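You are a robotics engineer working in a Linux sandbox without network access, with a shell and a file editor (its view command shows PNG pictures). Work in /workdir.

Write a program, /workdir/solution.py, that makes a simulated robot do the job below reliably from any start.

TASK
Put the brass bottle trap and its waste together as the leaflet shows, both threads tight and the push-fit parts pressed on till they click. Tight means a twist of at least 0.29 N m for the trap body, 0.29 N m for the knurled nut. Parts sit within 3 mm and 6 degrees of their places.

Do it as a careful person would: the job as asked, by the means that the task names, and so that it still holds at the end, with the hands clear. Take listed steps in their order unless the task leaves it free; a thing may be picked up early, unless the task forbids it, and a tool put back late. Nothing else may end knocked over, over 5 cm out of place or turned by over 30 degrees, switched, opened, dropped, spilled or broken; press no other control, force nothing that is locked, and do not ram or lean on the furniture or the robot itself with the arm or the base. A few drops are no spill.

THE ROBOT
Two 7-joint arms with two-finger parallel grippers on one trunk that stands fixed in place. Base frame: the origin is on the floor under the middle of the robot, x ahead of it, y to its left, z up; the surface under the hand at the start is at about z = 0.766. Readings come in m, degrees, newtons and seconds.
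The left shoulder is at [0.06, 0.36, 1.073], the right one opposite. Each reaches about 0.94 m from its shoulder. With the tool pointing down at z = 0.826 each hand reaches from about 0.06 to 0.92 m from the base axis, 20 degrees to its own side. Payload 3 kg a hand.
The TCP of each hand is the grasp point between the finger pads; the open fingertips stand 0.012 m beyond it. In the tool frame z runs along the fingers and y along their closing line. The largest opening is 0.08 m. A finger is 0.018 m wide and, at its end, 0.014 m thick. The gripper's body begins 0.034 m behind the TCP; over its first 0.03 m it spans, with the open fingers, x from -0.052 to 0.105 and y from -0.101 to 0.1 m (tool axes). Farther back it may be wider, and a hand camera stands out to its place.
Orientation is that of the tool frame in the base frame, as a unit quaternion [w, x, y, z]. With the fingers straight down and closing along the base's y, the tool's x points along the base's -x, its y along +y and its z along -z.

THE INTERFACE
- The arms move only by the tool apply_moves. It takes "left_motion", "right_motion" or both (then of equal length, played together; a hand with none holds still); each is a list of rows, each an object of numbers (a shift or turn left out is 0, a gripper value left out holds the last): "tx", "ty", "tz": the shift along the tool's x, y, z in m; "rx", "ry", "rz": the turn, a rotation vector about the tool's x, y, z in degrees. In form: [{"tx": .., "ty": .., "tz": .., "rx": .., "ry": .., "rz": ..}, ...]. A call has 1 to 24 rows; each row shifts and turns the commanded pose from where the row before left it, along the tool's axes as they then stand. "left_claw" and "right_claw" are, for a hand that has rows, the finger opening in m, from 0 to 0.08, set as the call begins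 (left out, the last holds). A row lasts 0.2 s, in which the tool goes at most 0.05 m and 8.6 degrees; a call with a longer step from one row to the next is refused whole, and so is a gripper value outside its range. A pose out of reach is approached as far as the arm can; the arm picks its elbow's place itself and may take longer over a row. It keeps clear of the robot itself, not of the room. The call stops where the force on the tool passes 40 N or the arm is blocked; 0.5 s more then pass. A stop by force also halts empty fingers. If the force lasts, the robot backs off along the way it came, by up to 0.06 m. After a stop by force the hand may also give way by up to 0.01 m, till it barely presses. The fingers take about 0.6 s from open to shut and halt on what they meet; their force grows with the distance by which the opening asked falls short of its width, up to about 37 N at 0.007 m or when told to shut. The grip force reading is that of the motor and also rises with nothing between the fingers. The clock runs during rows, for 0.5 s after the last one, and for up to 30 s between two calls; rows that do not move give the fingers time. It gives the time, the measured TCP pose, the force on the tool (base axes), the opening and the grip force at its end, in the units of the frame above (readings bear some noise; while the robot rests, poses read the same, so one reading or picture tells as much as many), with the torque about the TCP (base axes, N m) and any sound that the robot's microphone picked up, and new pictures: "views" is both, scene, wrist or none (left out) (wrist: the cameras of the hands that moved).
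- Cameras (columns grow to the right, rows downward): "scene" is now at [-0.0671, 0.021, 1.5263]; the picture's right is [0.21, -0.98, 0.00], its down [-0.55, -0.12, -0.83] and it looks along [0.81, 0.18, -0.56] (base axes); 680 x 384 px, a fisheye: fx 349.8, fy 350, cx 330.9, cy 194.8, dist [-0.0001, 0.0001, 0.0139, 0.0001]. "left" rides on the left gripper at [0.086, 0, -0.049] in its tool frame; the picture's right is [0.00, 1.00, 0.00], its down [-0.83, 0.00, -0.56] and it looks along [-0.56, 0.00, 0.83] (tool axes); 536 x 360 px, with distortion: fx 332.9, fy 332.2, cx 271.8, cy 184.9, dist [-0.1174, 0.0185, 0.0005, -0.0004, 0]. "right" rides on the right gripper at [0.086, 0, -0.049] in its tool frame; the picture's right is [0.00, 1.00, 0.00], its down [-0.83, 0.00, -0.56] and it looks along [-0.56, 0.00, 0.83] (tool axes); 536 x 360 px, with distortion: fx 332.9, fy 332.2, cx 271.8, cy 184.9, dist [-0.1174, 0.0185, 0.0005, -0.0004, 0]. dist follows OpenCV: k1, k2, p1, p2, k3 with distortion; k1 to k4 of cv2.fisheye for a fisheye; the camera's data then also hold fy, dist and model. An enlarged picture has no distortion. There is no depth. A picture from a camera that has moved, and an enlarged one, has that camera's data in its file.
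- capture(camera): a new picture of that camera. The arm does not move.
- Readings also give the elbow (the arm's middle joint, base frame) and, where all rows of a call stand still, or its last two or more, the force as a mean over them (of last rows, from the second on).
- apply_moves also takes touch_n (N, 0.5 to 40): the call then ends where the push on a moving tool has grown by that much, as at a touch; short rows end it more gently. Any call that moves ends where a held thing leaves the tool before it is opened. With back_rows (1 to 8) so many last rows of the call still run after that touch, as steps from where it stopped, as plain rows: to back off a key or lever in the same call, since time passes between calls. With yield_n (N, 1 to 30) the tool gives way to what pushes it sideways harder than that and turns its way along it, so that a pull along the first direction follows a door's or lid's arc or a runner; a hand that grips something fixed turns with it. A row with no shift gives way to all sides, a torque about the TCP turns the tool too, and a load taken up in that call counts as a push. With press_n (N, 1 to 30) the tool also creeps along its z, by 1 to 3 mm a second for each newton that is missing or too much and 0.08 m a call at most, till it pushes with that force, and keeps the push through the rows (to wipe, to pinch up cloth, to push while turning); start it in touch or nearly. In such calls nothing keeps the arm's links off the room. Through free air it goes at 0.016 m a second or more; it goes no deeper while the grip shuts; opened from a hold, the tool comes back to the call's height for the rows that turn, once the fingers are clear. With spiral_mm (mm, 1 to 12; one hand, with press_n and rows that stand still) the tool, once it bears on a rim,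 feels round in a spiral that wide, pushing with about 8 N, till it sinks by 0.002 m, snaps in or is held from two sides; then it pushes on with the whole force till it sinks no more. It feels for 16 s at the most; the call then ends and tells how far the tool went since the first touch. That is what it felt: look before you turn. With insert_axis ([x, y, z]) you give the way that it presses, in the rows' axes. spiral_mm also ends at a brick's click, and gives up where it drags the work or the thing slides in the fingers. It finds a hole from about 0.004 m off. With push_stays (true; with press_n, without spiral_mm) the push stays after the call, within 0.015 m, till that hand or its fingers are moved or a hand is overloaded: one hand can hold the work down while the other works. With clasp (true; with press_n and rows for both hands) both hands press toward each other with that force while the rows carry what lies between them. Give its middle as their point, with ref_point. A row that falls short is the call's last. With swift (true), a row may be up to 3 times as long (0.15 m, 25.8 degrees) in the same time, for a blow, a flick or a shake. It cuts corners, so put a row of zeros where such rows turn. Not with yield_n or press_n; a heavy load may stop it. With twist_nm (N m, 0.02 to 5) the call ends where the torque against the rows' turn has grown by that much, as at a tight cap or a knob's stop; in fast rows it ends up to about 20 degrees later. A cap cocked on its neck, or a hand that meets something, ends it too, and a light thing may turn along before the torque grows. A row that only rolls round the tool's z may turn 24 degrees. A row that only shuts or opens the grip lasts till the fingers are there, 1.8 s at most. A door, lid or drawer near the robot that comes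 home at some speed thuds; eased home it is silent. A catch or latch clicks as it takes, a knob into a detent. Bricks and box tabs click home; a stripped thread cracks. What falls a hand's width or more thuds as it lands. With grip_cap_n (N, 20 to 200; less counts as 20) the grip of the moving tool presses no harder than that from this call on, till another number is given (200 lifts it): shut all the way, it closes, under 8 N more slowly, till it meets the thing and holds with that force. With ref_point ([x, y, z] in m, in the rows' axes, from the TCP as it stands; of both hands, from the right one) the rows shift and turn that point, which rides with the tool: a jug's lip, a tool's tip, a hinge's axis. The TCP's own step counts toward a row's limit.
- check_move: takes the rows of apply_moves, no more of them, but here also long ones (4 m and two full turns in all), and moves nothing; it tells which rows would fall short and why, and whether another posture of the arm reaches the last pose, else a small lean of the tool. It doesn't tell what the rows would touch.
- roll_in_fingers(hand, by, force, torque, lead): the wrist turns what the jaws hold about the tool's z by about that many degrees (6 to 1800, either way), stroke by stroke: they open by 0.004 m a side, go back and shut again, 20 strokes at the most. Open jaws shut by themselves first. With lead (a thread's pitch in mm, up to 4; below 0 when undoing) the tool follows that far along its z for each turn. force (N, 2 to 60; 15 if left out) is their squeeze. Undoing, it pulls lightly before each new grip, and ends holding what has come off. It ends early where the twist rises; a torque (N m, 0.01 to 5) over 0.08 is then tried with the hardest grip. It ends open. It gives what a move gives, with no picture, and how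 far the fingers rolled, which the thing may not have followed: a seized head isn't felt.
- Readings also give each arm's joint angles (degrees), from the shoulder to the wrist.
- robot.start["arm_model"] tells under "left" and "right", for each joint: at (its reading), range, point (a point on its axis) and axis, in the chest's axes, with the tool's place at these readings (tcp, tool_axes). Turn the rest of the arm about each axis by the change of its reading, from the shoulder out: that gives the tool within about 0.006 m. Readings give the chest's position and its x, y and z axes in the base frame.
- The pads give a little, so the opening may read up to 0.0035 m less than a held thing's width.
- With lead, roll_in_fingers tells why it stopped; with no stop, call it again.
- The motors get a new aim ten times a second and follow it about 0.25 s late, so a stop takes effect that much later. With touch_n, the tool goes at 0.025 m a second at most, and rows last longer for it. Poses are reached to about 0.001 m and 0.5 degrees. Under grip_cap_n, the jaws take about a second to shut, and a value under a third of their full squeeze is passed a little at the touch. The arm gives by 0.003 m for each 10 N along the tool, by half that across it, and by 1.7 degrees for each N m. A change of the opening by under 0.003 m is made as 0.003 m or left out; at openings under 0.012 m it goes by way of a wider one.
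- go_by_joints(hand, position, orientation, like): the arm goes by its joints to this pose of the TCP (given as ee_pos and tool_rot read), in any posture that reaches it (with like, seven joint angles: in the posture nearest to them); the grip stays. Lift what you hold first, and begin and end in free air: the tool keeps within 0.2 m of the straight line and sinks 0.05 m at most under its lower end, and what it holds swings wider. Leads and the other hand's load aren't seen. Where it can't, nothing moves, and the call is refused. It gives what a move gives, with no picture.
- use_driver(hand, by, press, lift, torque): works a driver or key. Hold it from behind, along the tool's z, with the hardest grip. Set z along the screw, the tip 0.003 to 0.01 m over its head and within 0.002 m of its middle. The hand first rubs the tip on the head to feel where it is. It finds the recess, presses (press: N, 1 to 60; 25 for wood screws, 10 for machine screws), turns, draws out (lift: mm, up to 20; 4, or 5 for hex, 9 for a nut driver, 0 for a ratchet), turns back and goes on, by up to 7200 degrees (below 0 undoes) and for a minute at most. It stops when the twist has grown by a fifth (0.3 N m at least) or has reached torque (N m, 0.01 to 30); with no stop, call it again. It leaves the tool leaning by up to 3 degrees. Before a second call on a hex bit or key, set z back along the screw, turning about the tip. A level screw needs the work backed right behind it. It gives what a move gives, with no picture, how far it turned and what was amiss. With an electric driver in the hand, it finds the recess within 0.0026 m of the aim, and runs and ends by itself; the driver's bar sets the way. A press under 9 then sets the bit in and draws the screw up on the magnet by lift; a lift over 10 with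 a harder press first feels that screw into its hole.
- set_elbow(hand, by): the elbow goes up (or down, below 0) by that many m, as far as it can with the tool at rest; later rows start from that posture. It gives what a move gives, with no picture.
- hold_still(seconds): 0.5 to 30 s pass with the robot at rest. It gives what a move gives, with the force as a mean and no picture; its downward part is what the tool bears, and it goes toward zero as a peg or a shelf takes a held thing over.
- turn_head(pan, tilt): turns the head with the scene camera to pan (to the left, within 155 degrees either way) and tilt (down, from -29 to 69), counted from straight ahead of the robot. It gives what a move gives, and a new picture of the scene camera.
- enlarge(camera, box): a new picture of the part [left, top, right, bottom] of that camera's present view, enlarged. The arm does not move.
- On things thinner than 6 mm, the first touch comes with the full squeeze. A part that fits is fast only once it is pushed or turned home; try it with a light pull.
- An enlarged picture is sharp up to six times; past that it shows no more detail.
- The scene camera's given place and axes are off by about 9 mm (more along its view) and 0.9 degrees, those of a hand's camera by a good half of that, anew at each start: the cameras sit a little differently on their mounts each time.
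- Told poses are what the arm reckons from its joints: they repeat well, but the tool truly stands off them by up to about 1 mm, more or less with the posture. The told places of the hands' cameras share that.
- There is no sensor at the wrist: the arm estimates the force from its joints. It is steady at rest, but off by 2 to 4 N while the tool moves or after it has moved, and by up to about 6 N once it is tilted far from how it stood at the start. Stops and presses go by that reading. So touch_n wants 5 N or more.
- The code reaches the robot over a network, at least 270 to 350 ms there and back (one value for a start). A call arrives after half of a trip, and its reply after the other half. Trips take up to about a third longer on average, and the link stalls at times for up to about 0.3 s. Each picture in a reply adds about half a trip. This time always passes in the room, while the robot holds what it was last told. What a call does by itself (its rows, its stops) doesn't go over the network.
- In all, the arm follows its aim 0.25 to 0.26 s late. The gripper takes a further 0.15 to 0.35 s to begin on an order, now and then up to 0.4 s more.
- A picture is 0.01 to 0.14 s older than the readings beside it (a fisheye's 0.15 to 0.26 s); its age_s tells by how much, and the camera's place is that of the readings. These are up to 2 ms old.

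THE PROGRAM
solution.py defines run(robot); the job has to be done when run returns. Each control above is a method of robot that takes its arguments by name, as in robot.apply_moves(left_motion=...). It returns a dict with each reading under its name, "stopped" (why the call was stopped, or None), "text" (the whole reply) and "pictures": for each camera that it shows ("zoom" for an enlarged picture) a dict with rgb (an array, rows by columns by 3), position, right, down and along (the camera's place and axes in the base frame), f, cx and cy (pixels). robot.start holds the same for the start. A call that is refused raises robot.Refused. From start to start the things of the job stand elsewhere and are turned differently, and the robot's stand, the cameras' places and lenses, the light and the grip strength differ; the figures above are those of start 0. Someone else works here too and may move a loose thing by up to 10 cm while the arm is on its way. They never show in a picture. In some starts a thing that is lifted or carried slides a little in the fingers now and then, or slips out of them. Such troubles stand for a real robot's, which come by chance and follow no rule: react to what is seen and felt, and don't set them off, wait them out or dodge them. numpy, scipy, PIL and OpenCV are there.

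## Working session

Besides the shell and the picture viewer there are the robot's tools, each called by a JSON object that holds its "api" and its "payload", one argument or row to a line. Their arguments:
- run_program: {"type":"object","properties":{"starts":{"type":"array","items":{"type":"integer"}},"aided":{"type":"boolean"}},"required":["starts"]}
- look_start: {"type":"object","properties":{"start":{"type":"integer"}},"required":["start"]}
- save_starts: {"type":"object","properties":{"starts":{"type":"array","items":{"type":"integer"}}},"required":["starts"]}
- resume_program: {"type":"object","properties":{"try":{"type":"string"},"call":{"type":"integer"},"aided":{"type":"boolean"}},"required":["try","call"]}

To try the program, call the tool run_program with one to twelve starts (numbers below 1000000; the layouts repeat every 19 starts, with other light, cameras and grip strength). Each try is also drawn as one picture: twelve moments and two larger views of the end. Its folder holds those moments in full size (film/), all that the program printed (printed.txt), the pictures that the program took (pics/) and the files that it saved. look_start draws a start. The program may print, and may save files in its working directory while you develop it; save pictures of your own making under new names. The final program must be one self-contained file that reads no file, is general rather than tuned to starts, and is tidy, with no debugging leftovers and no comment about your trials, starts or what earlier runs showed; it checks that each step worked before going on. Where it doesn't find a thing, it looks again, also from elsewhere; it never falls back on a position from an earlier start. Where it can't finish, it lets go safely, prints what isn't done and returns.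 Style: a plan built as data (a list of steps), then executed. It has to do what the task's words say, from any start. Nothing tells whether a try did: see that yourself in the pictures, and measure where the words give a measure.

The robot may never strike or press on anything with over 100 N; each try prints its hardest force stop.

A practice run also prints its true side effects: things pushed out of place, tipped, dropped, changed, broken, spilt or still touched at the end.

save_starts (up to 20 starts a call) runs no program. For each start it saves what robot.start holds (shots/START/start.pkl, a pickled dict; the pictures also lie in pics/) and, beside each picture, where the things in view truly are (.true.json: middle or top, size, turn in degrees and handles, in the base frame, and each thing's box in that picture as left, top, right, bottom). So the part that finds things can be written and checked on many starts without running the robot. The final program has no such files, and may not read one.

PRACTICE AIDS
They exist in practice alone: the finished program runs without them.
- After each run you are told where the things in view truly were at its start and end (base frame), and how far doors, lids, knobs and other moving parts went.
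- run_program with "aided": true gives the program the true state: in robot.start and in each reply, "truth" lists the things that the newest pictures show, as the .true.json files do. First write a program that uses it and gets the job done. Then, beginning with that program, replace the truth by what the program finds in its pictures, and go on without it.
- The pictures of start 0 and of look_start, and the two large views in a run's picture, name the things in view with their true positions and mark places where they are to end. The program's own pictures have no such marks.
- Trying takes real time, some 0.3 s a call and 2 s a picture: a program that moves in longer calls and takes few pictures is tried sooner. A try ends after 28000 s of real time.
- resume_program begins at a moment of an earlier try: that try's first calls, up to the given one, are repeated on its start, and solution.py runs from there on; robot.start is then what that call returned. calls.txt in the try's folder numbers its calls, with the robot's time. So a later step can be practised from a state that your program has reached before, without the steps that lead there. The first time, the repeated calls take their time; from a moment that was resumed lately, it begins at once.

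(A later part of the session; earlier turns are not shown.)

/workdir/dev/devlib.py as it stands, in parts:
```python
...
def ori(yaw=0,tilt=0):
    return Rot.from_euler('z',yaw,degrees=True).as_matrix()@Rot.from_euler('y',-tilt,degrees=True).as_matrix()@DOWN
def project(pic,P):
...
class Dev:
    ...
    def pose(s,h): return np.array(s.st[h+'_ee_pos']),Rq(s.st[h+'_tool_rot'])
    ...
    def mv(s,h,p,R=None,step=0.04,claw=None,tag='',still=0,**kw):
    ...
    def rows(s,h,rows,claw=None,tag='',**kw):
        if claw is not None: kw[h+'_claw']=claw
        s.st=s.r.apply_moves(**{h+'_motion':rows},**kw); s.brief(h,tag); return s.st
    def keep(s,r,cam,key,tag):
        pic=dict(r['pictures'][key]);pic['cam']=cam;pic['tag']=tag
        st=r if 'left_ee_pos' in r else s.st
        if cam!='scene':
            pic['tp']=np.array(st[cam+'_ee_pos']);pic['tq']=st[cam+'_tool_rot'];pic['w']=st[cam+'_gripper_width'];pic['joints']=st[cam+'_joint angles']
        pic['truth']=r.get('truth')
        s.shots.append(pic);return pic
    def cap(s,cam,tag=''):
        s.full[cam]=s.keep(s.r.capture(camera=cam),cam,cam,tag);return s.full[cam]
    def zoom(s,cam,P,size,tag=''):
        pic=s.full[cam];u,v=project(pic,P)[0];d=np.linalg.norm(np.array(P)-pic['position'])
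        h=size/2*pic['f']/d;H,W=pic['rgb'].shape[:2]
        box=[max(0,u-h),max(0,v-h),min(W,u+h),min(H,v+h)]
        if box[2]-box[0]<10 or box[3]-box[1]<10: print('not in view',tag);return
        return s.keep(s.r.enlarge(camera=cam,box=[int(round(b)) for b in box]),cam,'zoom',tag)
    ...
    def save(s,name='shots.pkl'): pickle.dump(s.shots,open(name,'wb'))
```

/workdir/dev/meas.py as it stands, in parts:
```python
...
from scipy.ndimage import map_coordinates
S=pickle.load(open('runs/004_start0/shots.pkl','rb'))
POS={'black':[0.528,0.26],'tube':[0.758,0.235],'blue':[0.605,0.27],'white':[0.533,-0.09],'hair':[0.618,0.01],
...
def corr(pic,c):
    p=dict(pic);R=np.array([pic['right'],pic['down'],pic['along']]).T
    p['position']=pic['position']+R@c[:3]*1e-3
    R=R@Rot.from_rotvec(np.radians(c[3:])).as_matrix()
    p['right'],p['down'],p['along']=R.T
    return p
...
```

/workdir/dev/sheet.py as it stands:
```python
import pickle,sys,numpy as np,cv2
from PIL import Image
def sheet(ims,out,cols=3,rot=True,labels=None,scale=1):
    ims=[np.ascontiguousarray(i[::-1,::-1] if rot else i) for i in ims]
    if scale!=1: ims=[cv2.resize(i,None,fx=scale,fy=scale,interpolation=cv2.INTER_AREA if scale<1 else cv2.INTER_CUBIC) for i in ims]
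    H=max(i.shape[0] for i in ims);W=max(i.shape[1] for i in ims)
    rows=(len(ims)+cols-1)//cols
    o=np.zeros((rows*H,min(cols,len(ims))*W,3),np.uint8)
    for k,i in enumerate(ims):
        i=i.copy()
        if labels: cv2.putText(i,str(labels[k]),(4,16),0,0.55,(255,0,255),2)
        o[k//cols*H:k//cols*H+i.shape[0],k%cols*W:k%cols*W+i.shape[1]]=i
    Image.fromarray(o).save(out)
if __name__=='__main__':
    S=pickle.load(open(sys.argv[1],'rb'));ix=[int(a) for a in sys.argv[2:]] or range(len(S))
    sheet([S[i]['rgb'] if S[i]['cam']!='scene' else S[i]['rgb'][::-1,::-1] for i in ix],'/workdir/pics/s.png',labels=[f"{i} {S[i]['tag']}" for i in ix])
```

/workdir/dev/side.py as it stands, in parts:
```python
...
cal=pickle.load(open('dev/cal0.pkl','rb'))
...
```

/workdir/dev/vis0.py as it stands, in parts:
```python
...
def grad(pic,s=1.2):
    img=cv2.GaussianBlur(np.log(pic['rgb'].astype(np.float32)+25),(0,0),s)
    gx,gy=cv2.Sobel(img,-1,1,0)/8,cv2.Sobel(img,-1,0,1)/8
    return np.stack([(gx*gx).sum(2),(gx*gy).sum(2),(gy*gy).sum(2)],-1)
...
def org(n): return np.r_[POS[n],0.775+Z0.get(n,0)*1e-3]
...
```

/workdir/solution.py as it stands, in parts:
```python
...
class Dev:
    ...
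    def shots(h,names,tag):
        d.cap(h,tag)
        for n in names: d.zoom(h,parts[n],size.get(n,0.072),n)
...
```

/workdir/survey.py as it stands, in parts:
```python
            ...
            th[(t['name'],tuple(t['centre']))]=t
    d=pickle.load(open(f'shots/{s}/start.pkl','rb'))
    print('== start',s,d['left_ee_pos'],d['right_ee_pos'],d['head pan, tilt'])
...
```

View /workdir/pics/s.png

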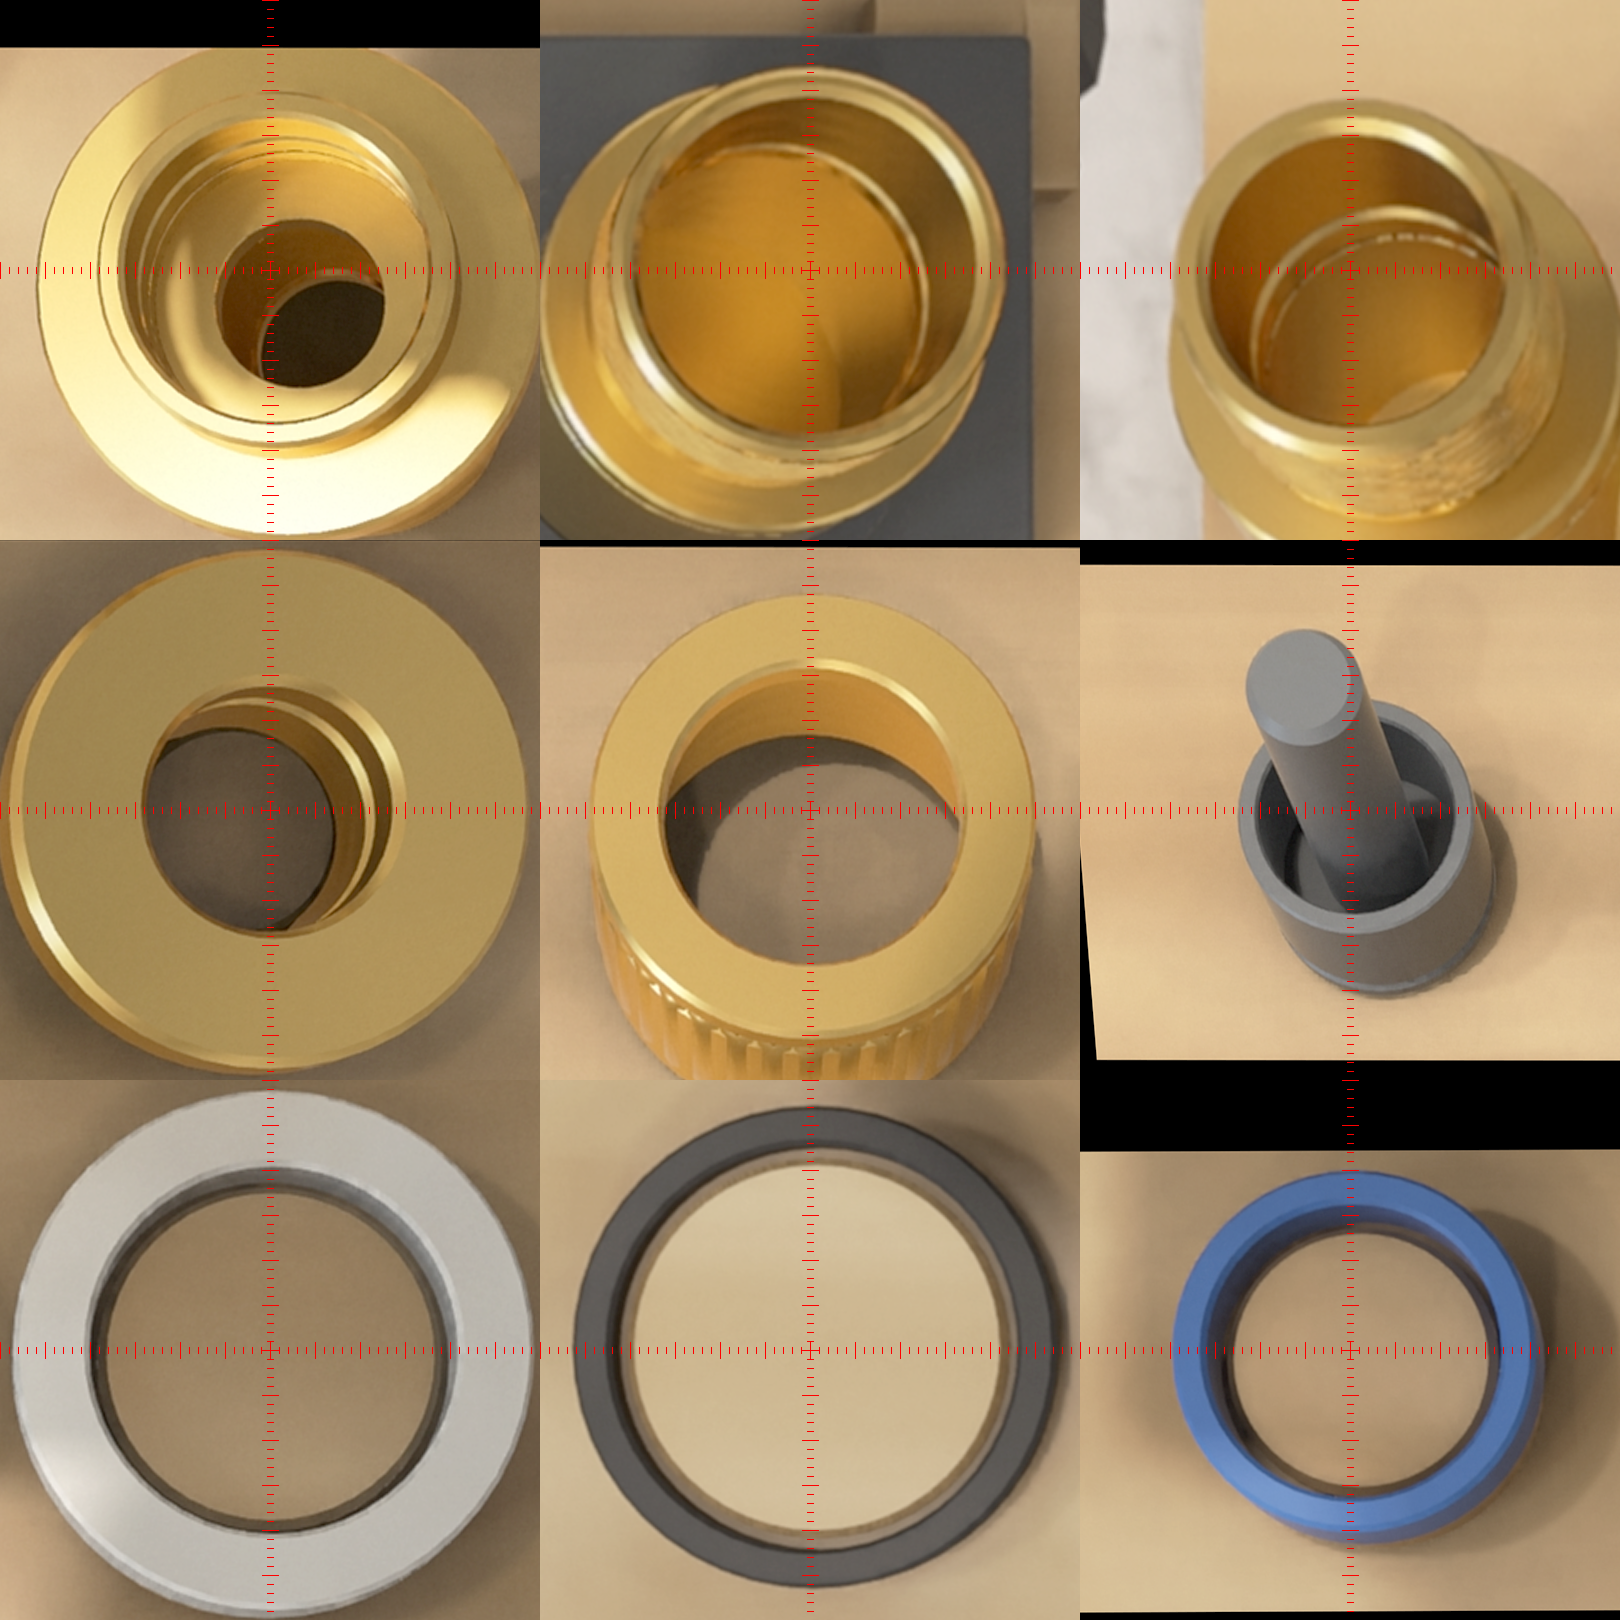

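```bash
cd /workdir; cat > dev/e2.py <<'E'
def run(robot):
    d=Dev(robot)
    d.mv('right',[0.45,-0.3,1.1]); d.mv('left',[0.42,0.12,1.0])
    d.mv('right',[0.42,-0.2,1.07],ori(90,50))
    def look(tag):
        d.cap('right',tag); d.zoom('right',d.pose('left')[0]+[0,0,0.012],0.07,tag); 
    look('side')
    d.mv('left',[0.42,0.12,1.0],ori(-90,0)); look('front')
    d.rows('left',[dict(tx=0)]*4,claw=0.02); look('front20')
    d.mv('left',[0.42,0.12,1.0],ori(-45,0),claw=0.06); look('diag')
    d.mv('right',[0.42,-0.3,1.1],ori(0,0))
    robot.turn_head(pan=8,tilt=42)
    # black seal
    d.mv('left',[0.528,0.26,0.86],ori(0,0),claw=0.07)
    d.mv('left',[0.528,0.26,0.7955],ori(0,0),step=0.015,still=2)
    d.cap('left','pregrip')
    d.rows('left',[dict(tx=0)]*6,claw=0.0,grip_cap_n=20,tag='grip')
    d.cap('left','grip')
    d.mv('left',[0.528,0.26,0.90],ori(0,0),step=0.02)
    d.mv('left',[0.583,0.125,0.90],ori(0,0),still=2)
    d.cap('left','over')
    d.mv('left',[0.583,0.125,0.875],ori(0,0),still=2)
    d.cap('left','over')
    d.mv('left',[0.583,0.125,0.850],ori(0,0),step=0.002,touch_n=8,tag='down')
    d.cap('left','down')
    d.rows('left',[dict(tx=0)]*4,claw=0.07)
    d.mv('left',[0.583,0.125,0.95],ori(0,0),step=0.02)
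    d.cap('left','after'); d.zoom('left',[0.583,0.125,0.85],0.08)
    d.save()
E
cat dev/devlib.py dev/e2.py > solution.py
```

```text
(no output)
```

{"api": "run_program", "payload": {
  "starts": [0],
  "aided": true
}}

```text
start 0: the program ran to its end; ended at 53 s after 32 calls; force stops 0; side effects: trap bottle is still touched; picture: runs/006_start0/film.png
truly, at the start (base frame, m): black seal middle [0.528, 0.26, 0.785], turned -90.0 degrees; inlet tube middle [0.758, 0.235, 0.83], turned -90.0 degrees; blue washer middle [0.605, 0.27, 0.786], turned -90.0 degrees; white seal middle [0.533, -0.09, 0.786], turned -90.0 degrees; hair catcher middle [0.618, 0.01, 0.793], turned -90.0 degrees; trap body middle [0.683, 0.274, 0.808], turned -90.0 degrees; knurled nut middle [0.62, -0.065, 0.784], turned -90.0 degrees; waste body middle [0.533, 0.0, 0.8], turned -90.0 degrees; waste flange middle [0.533, -0.18, 0.784], turned -90.0 degrees; waste dome middle [0.62, -0.155, 0.783], turned -90.0 degrees; bottle trap leaflet middle [0.735, -0.035, 0.923], turned -90.0 degrees; lid middle [0.6, 0.46, 0.814], turned -90.0 degrees; wad of toilet paper middle [0.53, 0.388, 0.783], turned 8.0 degrees; wad of toilet paper middle [0.624, 0.378, 0.785], turned 121.0 degrees; bottle trap board middle [0.638, 0.045, 0.779], turned -90.0 degrees; face cream jar middle [0.6, 0.46, 0.791], turned -90.0 degrees
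truly, at the end (base frame, m): black seal middle [0.528, 0.259, 0.785], turned -90.0 degrees; inlet tube middle [0.758, 0.235, 0.83], turned -90.0 degrees; blue washer middle [0.605, 0.27, 0.786], turned -90.0 degrees; white seal middle [0.533, -0.09, 0.786], turned -90.0 degrees; hair catcher middle [0.618, 0.01, 0.793], turned -90.0 degrees; trap body middle [0.683, 0.274, 0.808], turned -90.0 degrees; knurled nut middle [0.62, -0.065, 0.784], turned -90.0 degrees; waste body middle [0.533, 0.0, 0.8], turned -90.0 degrees; waste flange middle [0.533, -0.18, 0.784], turned -90.0 degrees; waste dome middle [0.62, -0.155, 0.783], turned -90.0 degrees; trap bottle middle [0.583, 0.124, 0.908], turned -90.0 degrees; bottle trap board middle [0.638, 0.045, 0.779], turned -90.0 degrees; bottle trap leaflet middle [0.735, -0.035, 0.923], turned -90.0 degrees; wad of toilet paper middle [0.624, 0.378, 0.785], turned 121.0 degrees; wad of toilet paper middle [0.53, 0.388, 0.783], turned 8.0 degrees; lid middle [0.6, 0.46, 0.814], turned -90.0 degrees
truly, parts that move: top centre drawer slides from 0 (shut) to 420 (open) mm: 0 at the start, 0 to 0 on the way, 0 at the end
] w 0.0598 0.1 stop None ["left joints allow a turn about the tool's z of: [200.0, -140.0]", 'stops so far: 1']
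 right t 23.9 p [0.4189, -0.3006, 1.0997] q [0.003, 0.0, 1.0, -0.002] F [-0.3, 0.4, 0.9] M [-0.01, 0.01, -0.04] w 0.0801 0.1 stop None ["right joints allow a turn about the tool's z of: [170.0, -270.0]", 'stops so far: 1']
 left t 27.5 p [0.5278, 0.2604, 0.8605] q [-0.001, -0.001, 1.0, 0.0] F [0.1, -0.1, 0.7] M [-0.02, 0.02, 0.02] w 0.0699 0.1 stop None ["left joints allow a turn about the tool's z of: [260.0, -110.0]", 'stops so far: 1']
 left t 29.7 p [0.5286, 0.2595, 0.7952] q [0.002, -0.001, 1.0, 0.0] F [-0.2, -0.7, -1.5] M [0.06, 0.1, 0.04] w 0.0699 0.1 stop None ["left joints allow a turn about the tool's z of: [260.0, -150.0]", 'stops so far: 1']
grip left t 33.5 p [0.5286, 0.2599, 0.7953] q [0.001, -0.002, 1.0, 0.0] F [0.0, -1.4, -1.1] M [0.14, 0.1, 0.05] w 0.0524 21.5 stop None ["left joints allow a turn about the tool's z of: [260.0, -150.0]", 'stops so far: 1']
 left t 35.4 p [0.5278, 0.2601, 0.8428] q [0.003, -0.002, 1.0, 0.0] F [-1.1, -2.1, 0.1] M [0.18, -0.03, 0.01] w 0.0367 0.1 stop stopped in row 3 (left hand): the held thing left the tool; the commanded pose is now the measured one ["left joints allow a turn about the tool's z of: [260.0, -150.0]", 'stops so far: 1', 'stopped in row 3 (left hand): the held thing left the tool; the commanded pose is now the measured one']
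 left t 37.4 p [0.5825, 0.1242, 0.9] q [0.0, 0.0, 1.0, 0.002] F [-0.5, 0.4, 1.7] M [-0.09, -0.06, 0.01] w 0.0 0.0 stop None ["left joints allow a turn about the tool's z of: [270.0, -100.0]", 'stops so far: 1']
 left t 39.3 p [0.5834, 0.1258, 0.8748] q [0.001, 0.0, 1.0, -0.004] F [1.2, -0.8, 1.7] M [0.09, 0.08, 0.07] w 0.0 0.2 stop None ["left joints allow a turn about the tool's z of: [270.0, -130.0]", 'stops so far: 1']
down left t 43.3 p [0.5831, 0.1241, 0.8506] q [0.001, 0.0, 1.0, 0.001] F [0.1, 0.4, 1.0] M [0.0, 0.15, 0.03] w 0.0 0.2 stop None ["left joints allow a turn about the tool's z of: [270.0, -130.0]", 'stops so far: 1']
 left t 50.2 p [0.5831, 0.1252, 0.852] q [0.001, 0.0, 1.0, -0.001] F [0.1, 3.3, 4.6] M [-0.27, 0.3, -0.02] w 0.0053 0.1 stop None ["left joints allow a turn about the tool's z of: [270.0, -130.0]", 'stops so far: 1']
 left t 52.0 p [0.5833, 0.1239, 0.9438] q [-0.004, 0.002, 1.0, 0.005] F [0.0, 0.4, -16.3] M [0.01, 0.07, -0.1] w 0.0053 0.1 stop None ["left joints allow a turn about the tool's z of: [270.0, -90.0]", 'stops so far: 1']
```

```bash
cd /workdir; cut -c1-330 runs/006_start0/printed.txt | head -8; python3 dev/sheet.py runs/006_start0/shots.pkl 0 1 2 3 4 5 6 7 8 9 10 13
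```

```text
 right t 3.1 p [0.4503, -0.3001, 1.1] q [0.0, 0.0, 1.0, 0.0] F [-0.7, 1.5, 0.5] M [-0.14, -0.07, 0.09] w 0.0801 0.1 stop None ["right joints allow a turn about the tool's z of: [160.0, -270.0]"]
 left t 5.3 p [0.4201, 0.119, 0.9997] q [0.001, -0.001, 1.0, 0.001] F [1.6, 0.3, -0.1] M [-0.05, 0.27, 0.04] w 0.0801 0.1 stop None ["left joints allow a turn about the tool's z of: [250.0, -130.0]"]
 right t 8.3 p [0.4282, -0.2258, 1.0784] q [0.233, -0.503, 0.8, 0.231] F [-1.1, -0.5, -0.5] M [0.12, -0.3, 0.07] w 0.0801 0.0 stop stopped in row 11 (right hand): the arm was blocked; the commanded pose is now the measured one ["right joints allow a turn about the tool's z of: [210.0, -200.0]", 'the right forearm leant on someth
 left t 12.6 p [0.4199, 0.1199, 0.9995] q [-0.001, 0.708, 0.706, 0.0] F [-0.2, 0.3, -0.1] M [-0.02, -0.12, -0.06] w 0.0801 0.1 stop None ["left joints allow a turn about the tool's z of: [160.0, -220.0]", 'stops so far: 1']
 left t 16.2 p [0.4199, 0.12, 0.9995] q [-0.001, 0.706, 0.708, 0.0] F [0.0, 0.3, 0.1] M [-0.04, -0.11, -0.06] w 0.0199 0.1 stop None ["left joints allow a turn about the tool's z of: [160.0, -220.0]", 'stops so far: 1']
 left t 19.3 p [0.4198, 0.1199, 1.0006] q [-0.001, 0.384, 0.923, -0.001] F [1.7, 0.8, -1.8] M [-0.16, 0.2, -0.08] w 0.0598 0.1 stop None ["left joints allow a turn about the tool's z of: [200.0, -140.0]", 'stops so far: 1']
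 right t 23.9 p [0.4189, -0.3006, 1.0997] q [0.003, 0.0, 1.0, -0.002] F [-0.3, 0.4, 0.9] M [-0.01, 0.01, -0.04] w 0.0801 0.1 stop None ["right joints allow a turn about the tool's z of: [170.0, -270.0]", 'stops so far: 1']
 left t 27.5 p [0.5278, 0.2604, 0.8605] q [-0.001, -0.001, 1.0, 0.0] F [0.1, -0.1, 0.7] M [-0.02, 0.02, 0.02] w 0.0699 0.1 stop None ["left joints allow a turn about the tool's z of: [260.0, -110.0]", 'stops so far: 1']
```

View /workdir/pics/s.png

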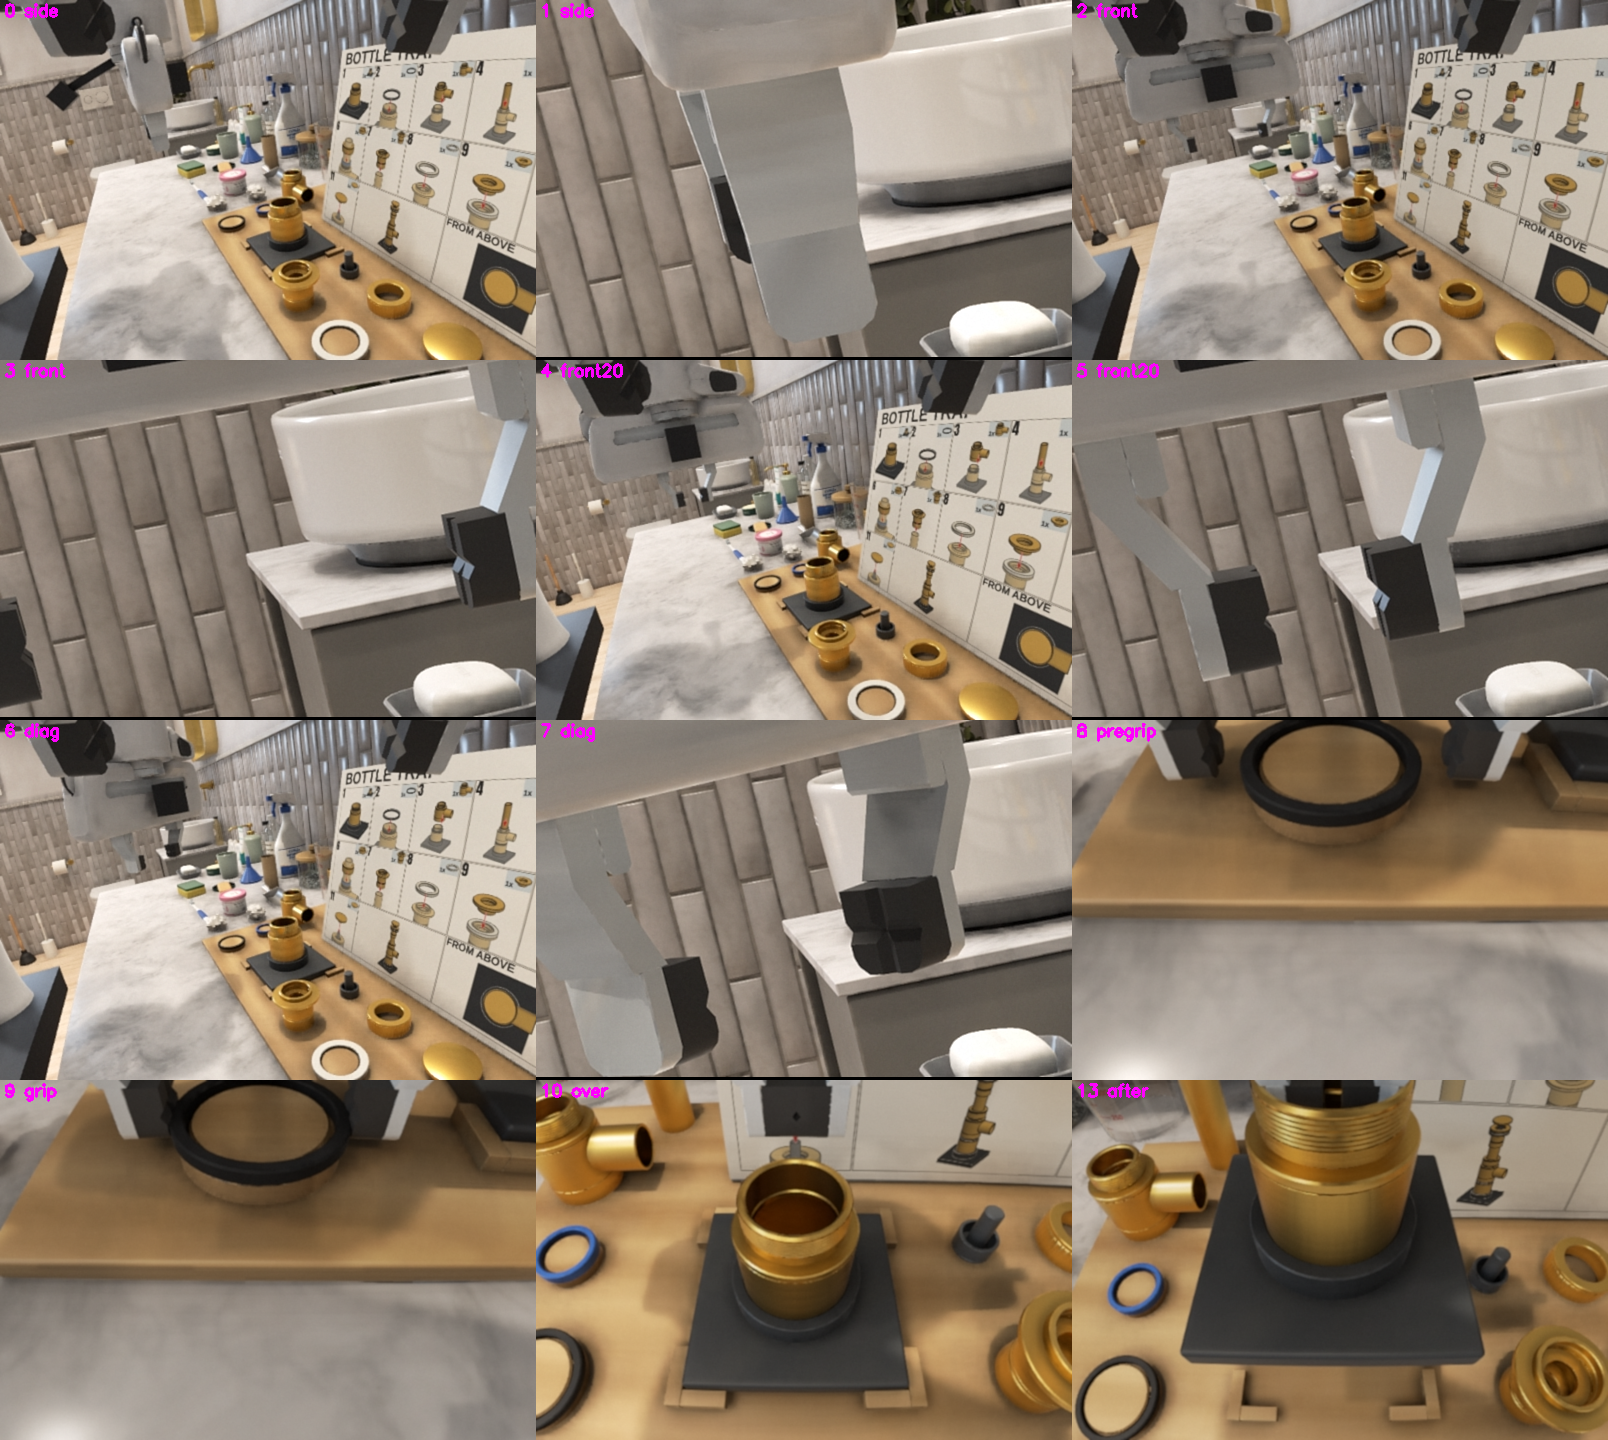

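```bash
cd /workdir; grep -o "the right forearm.*" runs/006_start0/printed.txt | head -2; cat runs/006_start0/calls.txt | sed -n 16,26p; cat > dev/e3.py <<'E'
def run(robot):
    d=Dev(robot)
    for z in (0.798,0.803,0.81,0.82,0.84,0.87):
        d.mv('left',[0.528,0.26,z],ori(0,0),step=0.004)
        d.cap('left','%.3f'%z)
        if d.st['stopped']: break
    for p,t in((-60,30),(0,20)):
        d.keep(robot.turn_head(pan=p,tilt=t),'scene','scene','wall')
    d.save()
E
cat dev/devlib.py dev/e3.py > solution.py
```

```text
the right forearm leant on something, up to 27 N', 'stops so far: 1', 'stopped in row 11 (right hand): the arm was blocked; the commanded pose is now the measured one']
16 25.3 s turn_head
17 27.5 s apply_moves
18 29.7 s apply_moves
19 30.1 s capture
20 33.5 s apply_moves
21 33.8 s capture
22 35.4 s apply_moves
23 37.4 s apply_moves
24 37.7 s capture
25 39.3 s apply_moves
26 39.7 s capture
```

{"api": "resume_program", "payload": {
  "try": "runs/006_start0",
  "call": 21,
  "aided": true
}}

```text
start 0: the program ran to its end; ended at 41 s after 4 calls; force stops 0; side effects: trap seal is still touched; picture: runs/007_start0/film.png
truly, at the start (base frame, m): black seal middle [0.528, 0.26, 0.785], turned -90.0 degrees; inlet tube middle [0.758, 0.235, 0.83], turned -90.0 degrees; blue washer middle [0.605, 0.27, 0.786], turned -90.0 degrees; white seal middle [0.533, -0.09, 0.786], turned -90.0 degrees; hair catcher middle [0.618, 0.01, 0.793], turned -90.0 degrees; trap body middle [0.683, 0.274, 0.808], turned -90.0 degrees; knurled nut middle [0.62, -0.065, 0.784], turned -90.0 degrees; waste body middle [0.533, 0.0, 0.8], turned -90.0 degrees; waste flange middle [0.533, -0.18, 0.784], turned -90.0 degrees; waste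 dome middle [0.62, -0.155, 0.783], turned -90.0 degrees; bottle trap leaflet middle [0.735, -0.035, 0.923], turned -90.0 degrees; lid middle [0.6, 0.46, 0.814], turned -90.0 degrees; wad of toilet paper middle [0.53, 0.388, 0.783], turned 8.0 degrees; wad of toilet paper middle [0.624, 0.378, 0.785], turned 121.0 degrees; bottle trap board middle [0.638, 0.045, 0.779], turned -90.0 degrees; face cream jar middle [0.6, 0.46, 0.791], turned -90.0 degrees
truly, at the end (base frame, m): black seal middle [0.528, 0.259, 0.788], turned -91.0 degrees; inlet tube middle [0.758, 0.235, 0.83], turned -90.0 degrees; blue washer middle [0.605, 0.27, 0.786], turned -90.0 degrees; white seal middle [0.533, -0.09, 0.786], turned -90.0 degrees; hair catcher middle [0.618, 0.01, 0.793], turned -90.0 degrees; trap body middle [0.683, 0.274, 0.808], turned -90.0 degrees; knurled nut middle [0.62, -0.065, 0.784], turned -90.0 degrees; waste body middle [0.533, 0.0, 0.8], turned -90.0 degrees; waste flange middle [0.533, -0.18, 0.784], turned -90.0 degrees; waste dome middle [0.62, -0.155, 0.783], turned -90.0 degrees; wad of toilet paper middle [0.53, 0.388, 0.783], turned 8.0 degrees; trap bottle middle [0.583, 0.125, 0.816], turned -90.0 degrees; wad of toilet paper middle [0.624, 0.378, 0.785], turned 121.0 degrees; face cream jar middle [0.6, 0.46, 0.791], turned -90.0 degrees; lid middle [0.6, 0.46, 0.814], turned -90.0 degrees; top centre drawer middle [0.452, 0.4, 0.627], slid to 0.0 (shut 0.0, open 0.42)
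truly, parts that move: top centre drawer slides from 0 (shut) to 420 (open) mm: 0 at the start, 0 to 0 on the way, 0 at the end
 left t 35.7 p [0.5284, 0.2593, 0.7981] q [0.002, 0.003, 1.0, -0.001] F [0.6, -0.7, 0.9] M [0.05, 0.26, 0.04] w 0.0338 2.4 stop stopped in row 1 (left hand): the held thing left the tool; the commanded pose is now the measured one ["left joints allow a turn about the tool's z of: [260.0, -150.0]", 'stops so far: 1', 'stopped in row 1 (left hand): the held thing left the tool; the commanded pose is now the measured one']
```

```bash
cd /workdir; python3 dev/sheet.py runs/007_start0/shots.pkl
```

```text
(no output)
```

View /workdir/pics/s.png

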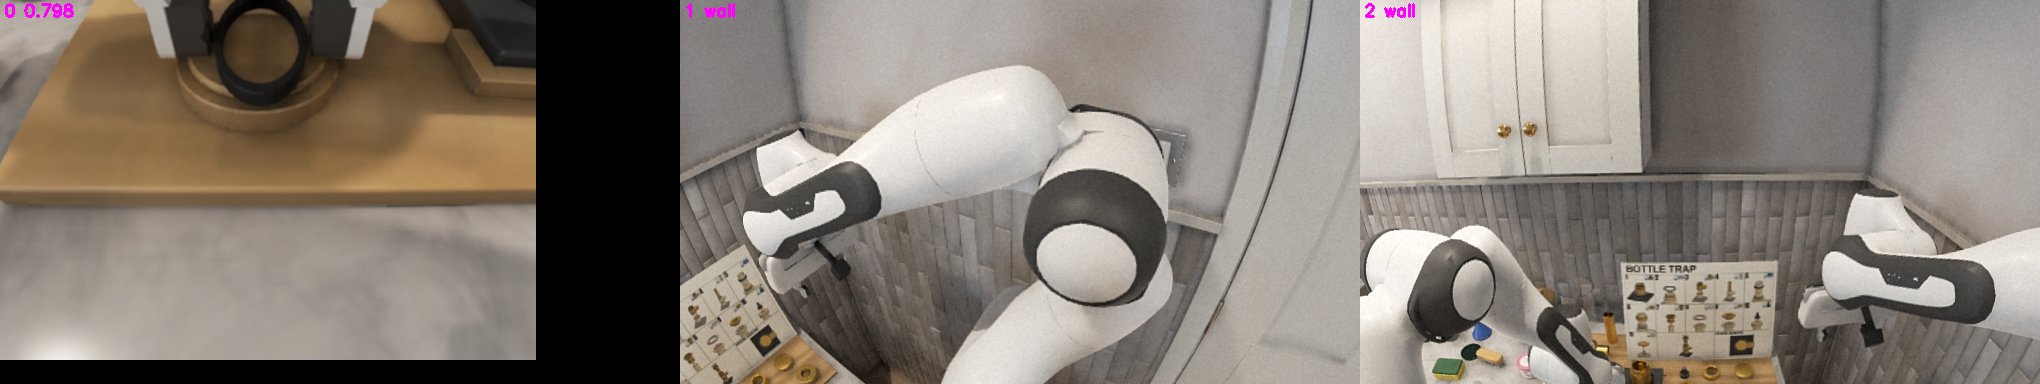

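```bash
cd /workdir; cat > dev/room.py <<'E'
import sys; sys.path.insert(0,'dev')
from devlib import *
def ray(p,u,v):
    x=np.array([(u-p['cx'])/p['f'],(v-p['cy'])/p.get('fy',p['f'])])
    if p.get('model')=='fisheye': x=cv2.fisheye.undistortPoints(x[None,None],np.eye(3),p['dist'])[0,0]
    d=x[0]*p['right']+x[1]*p['down']+p['along'];return d/np.linalg.norm(d)
def hit(p,u,v,ax,val):
    d=ray(p,u,v);return p['position']+d*(val-p['position'][ax])/d[ax]
def sc(s): return pickle.load(open(f'shots/{s}/start.pkl','rb'))['pictures']['scene']
B={0:(.583,.125),1:(.583,.075),5:(.683,.025),9:(.683,.075),17:(.633,.075),6:(.683,.125),4:(.583,.075),13:(.583,.025),7:(.583,.025)}
def rel(s,P): return (P-np.r_[B[s],0]).round(3)
print('counter front right',rel(5,hit(sc(5),1142-680,1002-768,2,.766)),rel(1,hit(sc(1),1131-680,278,2,.766)))
print('counter back',rel(7,hit(sc(7),950-680,105,2,.766)),rel(13,hit(sc(13),945-680,105,2,.766)))
print('floor/right wall',rel(5,hit(sc(5),1146-680,1030-768,2,0)),rel(6,hit(sc(6),502,340,2,0)),rel(1,hit(sc(1),1138-680,305,2,0)))
for xb in (0.33,0.35,0.37):
  print('rail corner',rel(17,hit(sc(17),567,182,0,B[17][0]+xb)),'cupboard front-bottom-right',rel(17,hit(sc(17),1043-680,934-768,0,B[17][0]+xb-0.15)))
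S=pickle.load(open('runs/003_start0/pics/006_zoom.json'.replace('runs/003_start0/pics/006_zoom.json','runs/004_start0/shots.pkl'),'rb'))
import json
p={k:(np.array(v) if isinstance(v,list) else v) for k,v in json.load(open('runs/003_start0/pics/006_zoom.json')).items()}
print('leaflet top right',rel(0,hit(p,1292-680,83,1,-0.245)),'bottom right',rel(0,hit(p,1272-680,497,2,0.775)))
E
python3 dev/room.py
cat > dev/e3.py <<'E'
def run(robot):
    d=Dev(robot)
    d.mv('left',[0.528,0.26,0.7968],ori(0,0),step=0.004,still=2)
    d.rows('left',[dict(tx=0)]*5,claw=0.051,tag='grip')
    d.cap('left','grip')
    d.mv('left',[0.528,0.26,0.81],ori(0,0),step=0.004)
    d.cap('left','lift')
    d.mv('left',[0.528,0.26,0.90],ori(0,0),step=0.02)
    d.mv('left',[0.583,0.125,0.90],ori(0,0),step=0.03,still=2)
    d.cap('left','over')
    if d.st['stopped']: return d.save()
    d.mv('left',[0.583,0.125,0.876],ori(0,0),still=2)
    d.cap('left','over')
    d.mv('left',[0.583,0.125,0.8695],ori(0,0),step=0.002,still=2,tag='down')
    d.cap('left','down')
    d.rows('left',[dict(tx=0)]*4,claw=0.07)
    d.cap('left','open')
    d.mv('left',[0.583,0.125,0.90],ori(0,0),step=0.02)
    d.cap('left','after'); d.zoom('left',[0.583,0.125,0.85],0.08)
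    d.save()
E
cat dev/devlib.py dev/e3.py > solution.py
```

```text
counter front right [-0.359 -0.403  0.766] [-0.353 -0.385  0.766]
counter back [0.307 0.15  0.766] [0.382 0.157 0.766]
floor/right wall [-0.096 -0.765  0.   ] [-0.216 -0.737  0.   ] [-0.171 -0.706  0.   ]
rail corner [ 0.33  -0.701  1.265] cupboard front-bottom-right [ 0.18  -0.024  1.319]
rail corner [ 0.35  -0.713  1.259] cupboard front-bottom-right [ 0.2   -0.023  1.314]
rail corner [ 0.37  -0.726  1.254] cupboard front-bottom-right [ 0.22  -0.022  1.309]
leaflet top right [ 0.201 -0.37   1.049] bottom right [ 0.085 -0.361  0.775]
```

{"api": "resume_program", "payload": {
  "try": "runs/006_start0",
  "call": 18,
  "aided": true
}}

```text
start 0: the program ran to its end; ended at 50 s after 17 calls; force stops 0; side effects: none; picture: runs/008_start0/film.png
truly, at the start (base frame, m): black seal middle [0.528, 0.26, 0.785], turned -90.0 degrees; inlet tube middle [0.758, 0.235, 0.83], turned -90.0 degrees; blue washer middle [0.605, 0.27, 0.786], turned -90.0 degrees; white seal middle [0.533, -0.09, 0.786], turned -90.0 degrees; hair catcher middle [0.618, 0.01, 0.793], turned -90.0 degrees; trap body middle [0.683, 0.274, 0.808], turned -90.0 degrees; knurled nut middle [0.62, -0.065, 0.784], turned -90.0 degrees; waste body middle [0.533, 0.0, 0.8], turned -90.0 degrees; waste flange middle [0.533, -0.18, 0.784], turned -90.0 degrees; waste dome middle [0.62, -0.155, 0.783], turned -90.0 degrees; bottle trap leaflet middle [0.735, -0.035, 0.923], turned -90.0 degrees; lid middle [0.6, 0.46, 0.814], turned -90.0 degrees; wad of toilet paper middle [0.53, 0.388, 0.783], turned 8.0 degrees; wad of toilet paper middle [0.624, 0.378, 0.785], turned 121.0 degrees; bottle trap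 board middle [0.638, 0.045, 0.779], turned -90.0 degrees; face cream jar middle [0.6, 0.46, 0.791], turned -90.0 degrees
truly, at the end (base frame, m): black seal middle [0.528, 0.26, 0.785], turned -90.0 degrees; inlet tube middle [0.758, 0.235, 0.83], turned -90.0 degrees; blue washer middle [0.605, 0.27, 0.786], turned -90.0 degrees; white seal middle [0.533, -0.09, 0.786], turned -90.0 degrees; hair catcher middle [0.618, 0.01, 0.793], turned -90.0 degrees; trap body middle [0.683, 0.274, 0.808], turned -90.0 degrees; knurled nut middle [0.62, -0.065, 0.784], turned -90.0 degrees; waste body middle [0.533, 0.0, 0.8], turned -90.0 degrees; waste flange middle [0.533, -0.18, 0.784], turned -90.0 degrees; waste dome middle [0.62, -0.155, 0.783], turned -90.0 degrees; trap bottle middle [0.583, 0.125, 0.816], turned -90.0 degrees; bottle trap board middle [0.638, 0.045, 0.779], turned -90.0 degrees; bottle trap leaflet middle [0.735, -0.035, 0.923], turned -90.0 degrees; wad of toilet paper middle [0.624, 0.378, 0.785], turned 121.0 degrees; wad of toilet paper middle [0.53, 0.388, 0.783], turned 8.0 degrees; lid middle [0.6, 0.46, 0.814], turned -90.0 degrees
truly, parts that move: top centre drawer slides from 0 (shut) to 420 (open) mm: 0 at the start, 0 to 0 on the way, 0 at the end
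 left t 31.2 p [0.5283, 0.2607, 0.7963] q [0.002, -0.001, 1.0, 0.0] F [-0.1, -2.0, -1.6] M [0.18, 0.13, 0.01] w 0.0699 0.1 stop None ["left joints allow a turn about the tool's z of: [260.0, -150.0]", 'stops so far: 1']
grip left t 33.6 p [0.5283, 0.2607, 0.7963] q [0.002, -0.001, 1.0, 0.0] F [-0.1, -2.2, -1.5] M [0.22, 0.1, 0.02] w 0.0527 6.7 stop None ["left joints allow a turn about the tool's z of: [260.0, -150.0]", 'stops so far: 1']
 left t 35.3 p [0.5278, 0.2592, 0.8048] q [0.003, -0.001, 1.0, 0.0] F [-0.7, -2.4, -0.8] M [0.19, 0.09, -0.01] w 0.0508 0.0 stop stopped in row 3 (left hand): the held thing left the tool; the commanded pose is now the measured one ["left joints allow a turn about the tool's z of: [260.0, -150.0]", 'stops so far: 1', 'stopped in row 3 (left hand): the held thing left the tool; the commanded pose is now the measured one']
 left t 37.6 p [0.5284, 0.2603, 0.8994] q [0.002, -0.001, 1.0, 0.0] F [0.5, -0.5, -0.5] M [-0.03, 0.06, 0.06] w 0.0508 0.2 stop None ["left joints allow a turn about the tool's z of: [220.0, -100.0]", 'stops so far: 1']
 left t 39.9 p [0.5825, 0.1251, 0.8999] q [-0.004, -0.001, 1.0, -0.001] F [0.2, -0.6, -1.7] M [0.03, 0.03, 0.08] w 0.0508 0.1 stop None ["left joints allow a turn about the tool's z of: [270.0, -100.0]", 'stops so far: 1']
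 left t 41.8 p [0.5831, 0.1249, 0.876] q [0.001, 0.004, 1.0, 0.0] F [2.2, -0.4, 1.5] M [-0.02, 0.26, 0.04] w 0.0508 0.0 stop None ["left joints allow a turn about the tool's z of: [270.0, -130.0]", 'stops so far: 1']
down left t 44.3 p [0.5831, 0.1252, 0.8695] q [0.001, -0.001, 1.0, 0.0] F [1.6, -1.1, -0.1] M [0.1, 0.11, 0.03] w 0.0508 0.0 stop None ["left joints allow a turn about the tool's z of: [270.0, -130.0]", 'stops so far: 1']
 left t 46.9 p [0.5831, 0.1252, 0.8696] q [0.002, -0.002, 1.0, 0.0] F [1.6, -1.1, 0.1] M [0.08, 0.09, 0.03] w 0.0699 0.2 stop None ["left joints allow a turn about the tool's z of: [270.0, -130.0]", 'stops so far: 1']
 left t 48.6 p [0.5837, 0.1252, 0.8998] q [-0.003, -0.001, 1.0, -0.001] F [1.1, -1.1, 0.6] M [0.14, 0.06, -0.13] w 0.0699 0.1 stop None ["left joints allow a turn about the tool's z of: [270.0, -100.0]", 'stops so far: 1']
```

```bash
cd /workdir; python3 dev/sheet.py runs/008_start0/shots.pkl 0 1
```

```text
(no output)
```

View /workdir/pics/s.png

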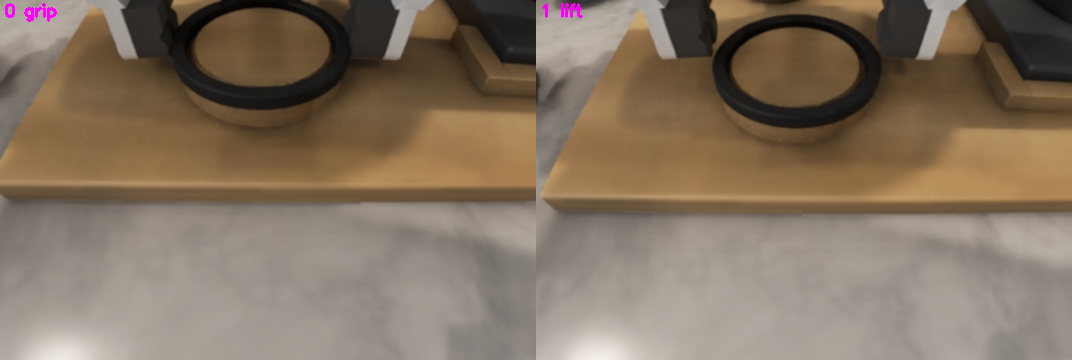

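```bash
cd /workdir; cat > dev/boss.py <<'E'
from side import *
for n,ii in (('black',(32,38,43)),('blue',(33,39)),('white',(1,8,15))):
    tot=0;rs=np.arange(12,23,0.1);zs=np.arange(-1,6,0.1)
    ri={'black':22.3,'blue':16.2,'white':20.1}[n]
    rs=rs[(rs<ri-0.3)&(rs>ri-3.5)]
    for i in ii:
        pic=corr(S[i],cal[S[i]['cam']]);o=org(n);G=grad(pic);C=pic['position']-o
        a=np.arctan2(C[1],C[0])+np.radians(np.linspace(130,230,60) if i in(43,15) else np.linspace(80,280,60))
        M=np.zeros((len(zs),len(rs)))
        for k,z in enumerate(zs):
            for j,r in enumerate(rs):
                P=o+1e-3*np.c_[r*np.cos(a),r*np.sin(a),0*a+z];u=project(pic,P);t=project(pic,P+1e-4*np.c_[-np.sin(a),np.cos(a),0*a])-u;t/=np.linalg.norm(t,axis=1)[:,None]
                g=cv2.remap(G,u[None,:,0].astype(np.float32),u[None,:,1].astype(np.float32),1)[0];M[k,j]=np.sqrt(abs(g[:,0]*t[:,1]**2-2*g[:,1]*t[:,0]*t[:,1]+g[:,2]*t[:,0]**2)).mean()
        tot=tot+M/M.max()
    k,j=np.unravel_index(tot.argmax(),tot.shape);print(n,'boss r',rs[j].round(1),'z',zs[k].round(1),tot.max())
E
python3 dev/boss.py
cat > dev/e3.py <<'E'
def run(robot):
    d=Dev(robot)
    def fine(h,p,R,n=3):
        for i in range(n):
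            d.mv(h,p,R,step=0.004)
            q,Q=d.pose(h);print('   err',((q-p)*1e3).round(1),np.degrees(Rot.from_matrix(Q@R.T).as_rotvec()).round(2))
            if np.linalg.norm(q-p)<0.00025: break
    def trial(name,xy,z,w,dy=0):
        print('=====',name,z,w,dy)
        p=np.array([xy[0],xy[1]+dy,z])
        d.mv('left',p+[0,0,0.02],ori(0,0),claw=0.07)
        fine('left',p,ori(0,0))
        d.rows('left',[dict(tx=0)]*5,claw=w,tag='grip')
        d.cap('left',f'{name} grip {w} {dy}')
        d.rows('left',[dict(tz=-0.0006)]*10,tag='lift')
        d.rows('left',[dict(tz=-0.002)]*5,tag='lift')
        d.cap('left',f'lift')
        d.mv('left',p+[0,0,0.001],ori(0,0),step=0.002)
        d.rows('left',[dict(tx=0)]*4,claw=0.07)
    trial('black',(0.528,0.26),0.7965,0.052)
    trial('black',(0.528,0.26),0.7965,0.051,-0.0005)
    trial('black',(0.528,0.26),0.7965,0.049,-0.0005)
    d.mv('left',[0.528,0.26,0.83])
    trial('blue',(0.605,0.27),0.7965,0.038,-0.0003)
    trial('blue',(0.605,0.27),0.7965,0.035,-0.0003)
    d.mv('left',[0.605,0.27,0.83])
    d.save()
E
cat dev/devlib.py dev/e3.py > solution.py
```

```text
black boss r 21.6 z 3.2 2.4683786272623762
blue boss r 14.2 z 3.1 1.9767975445555082
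white boss r 18.6 z 3.3 2.662725383875303
```

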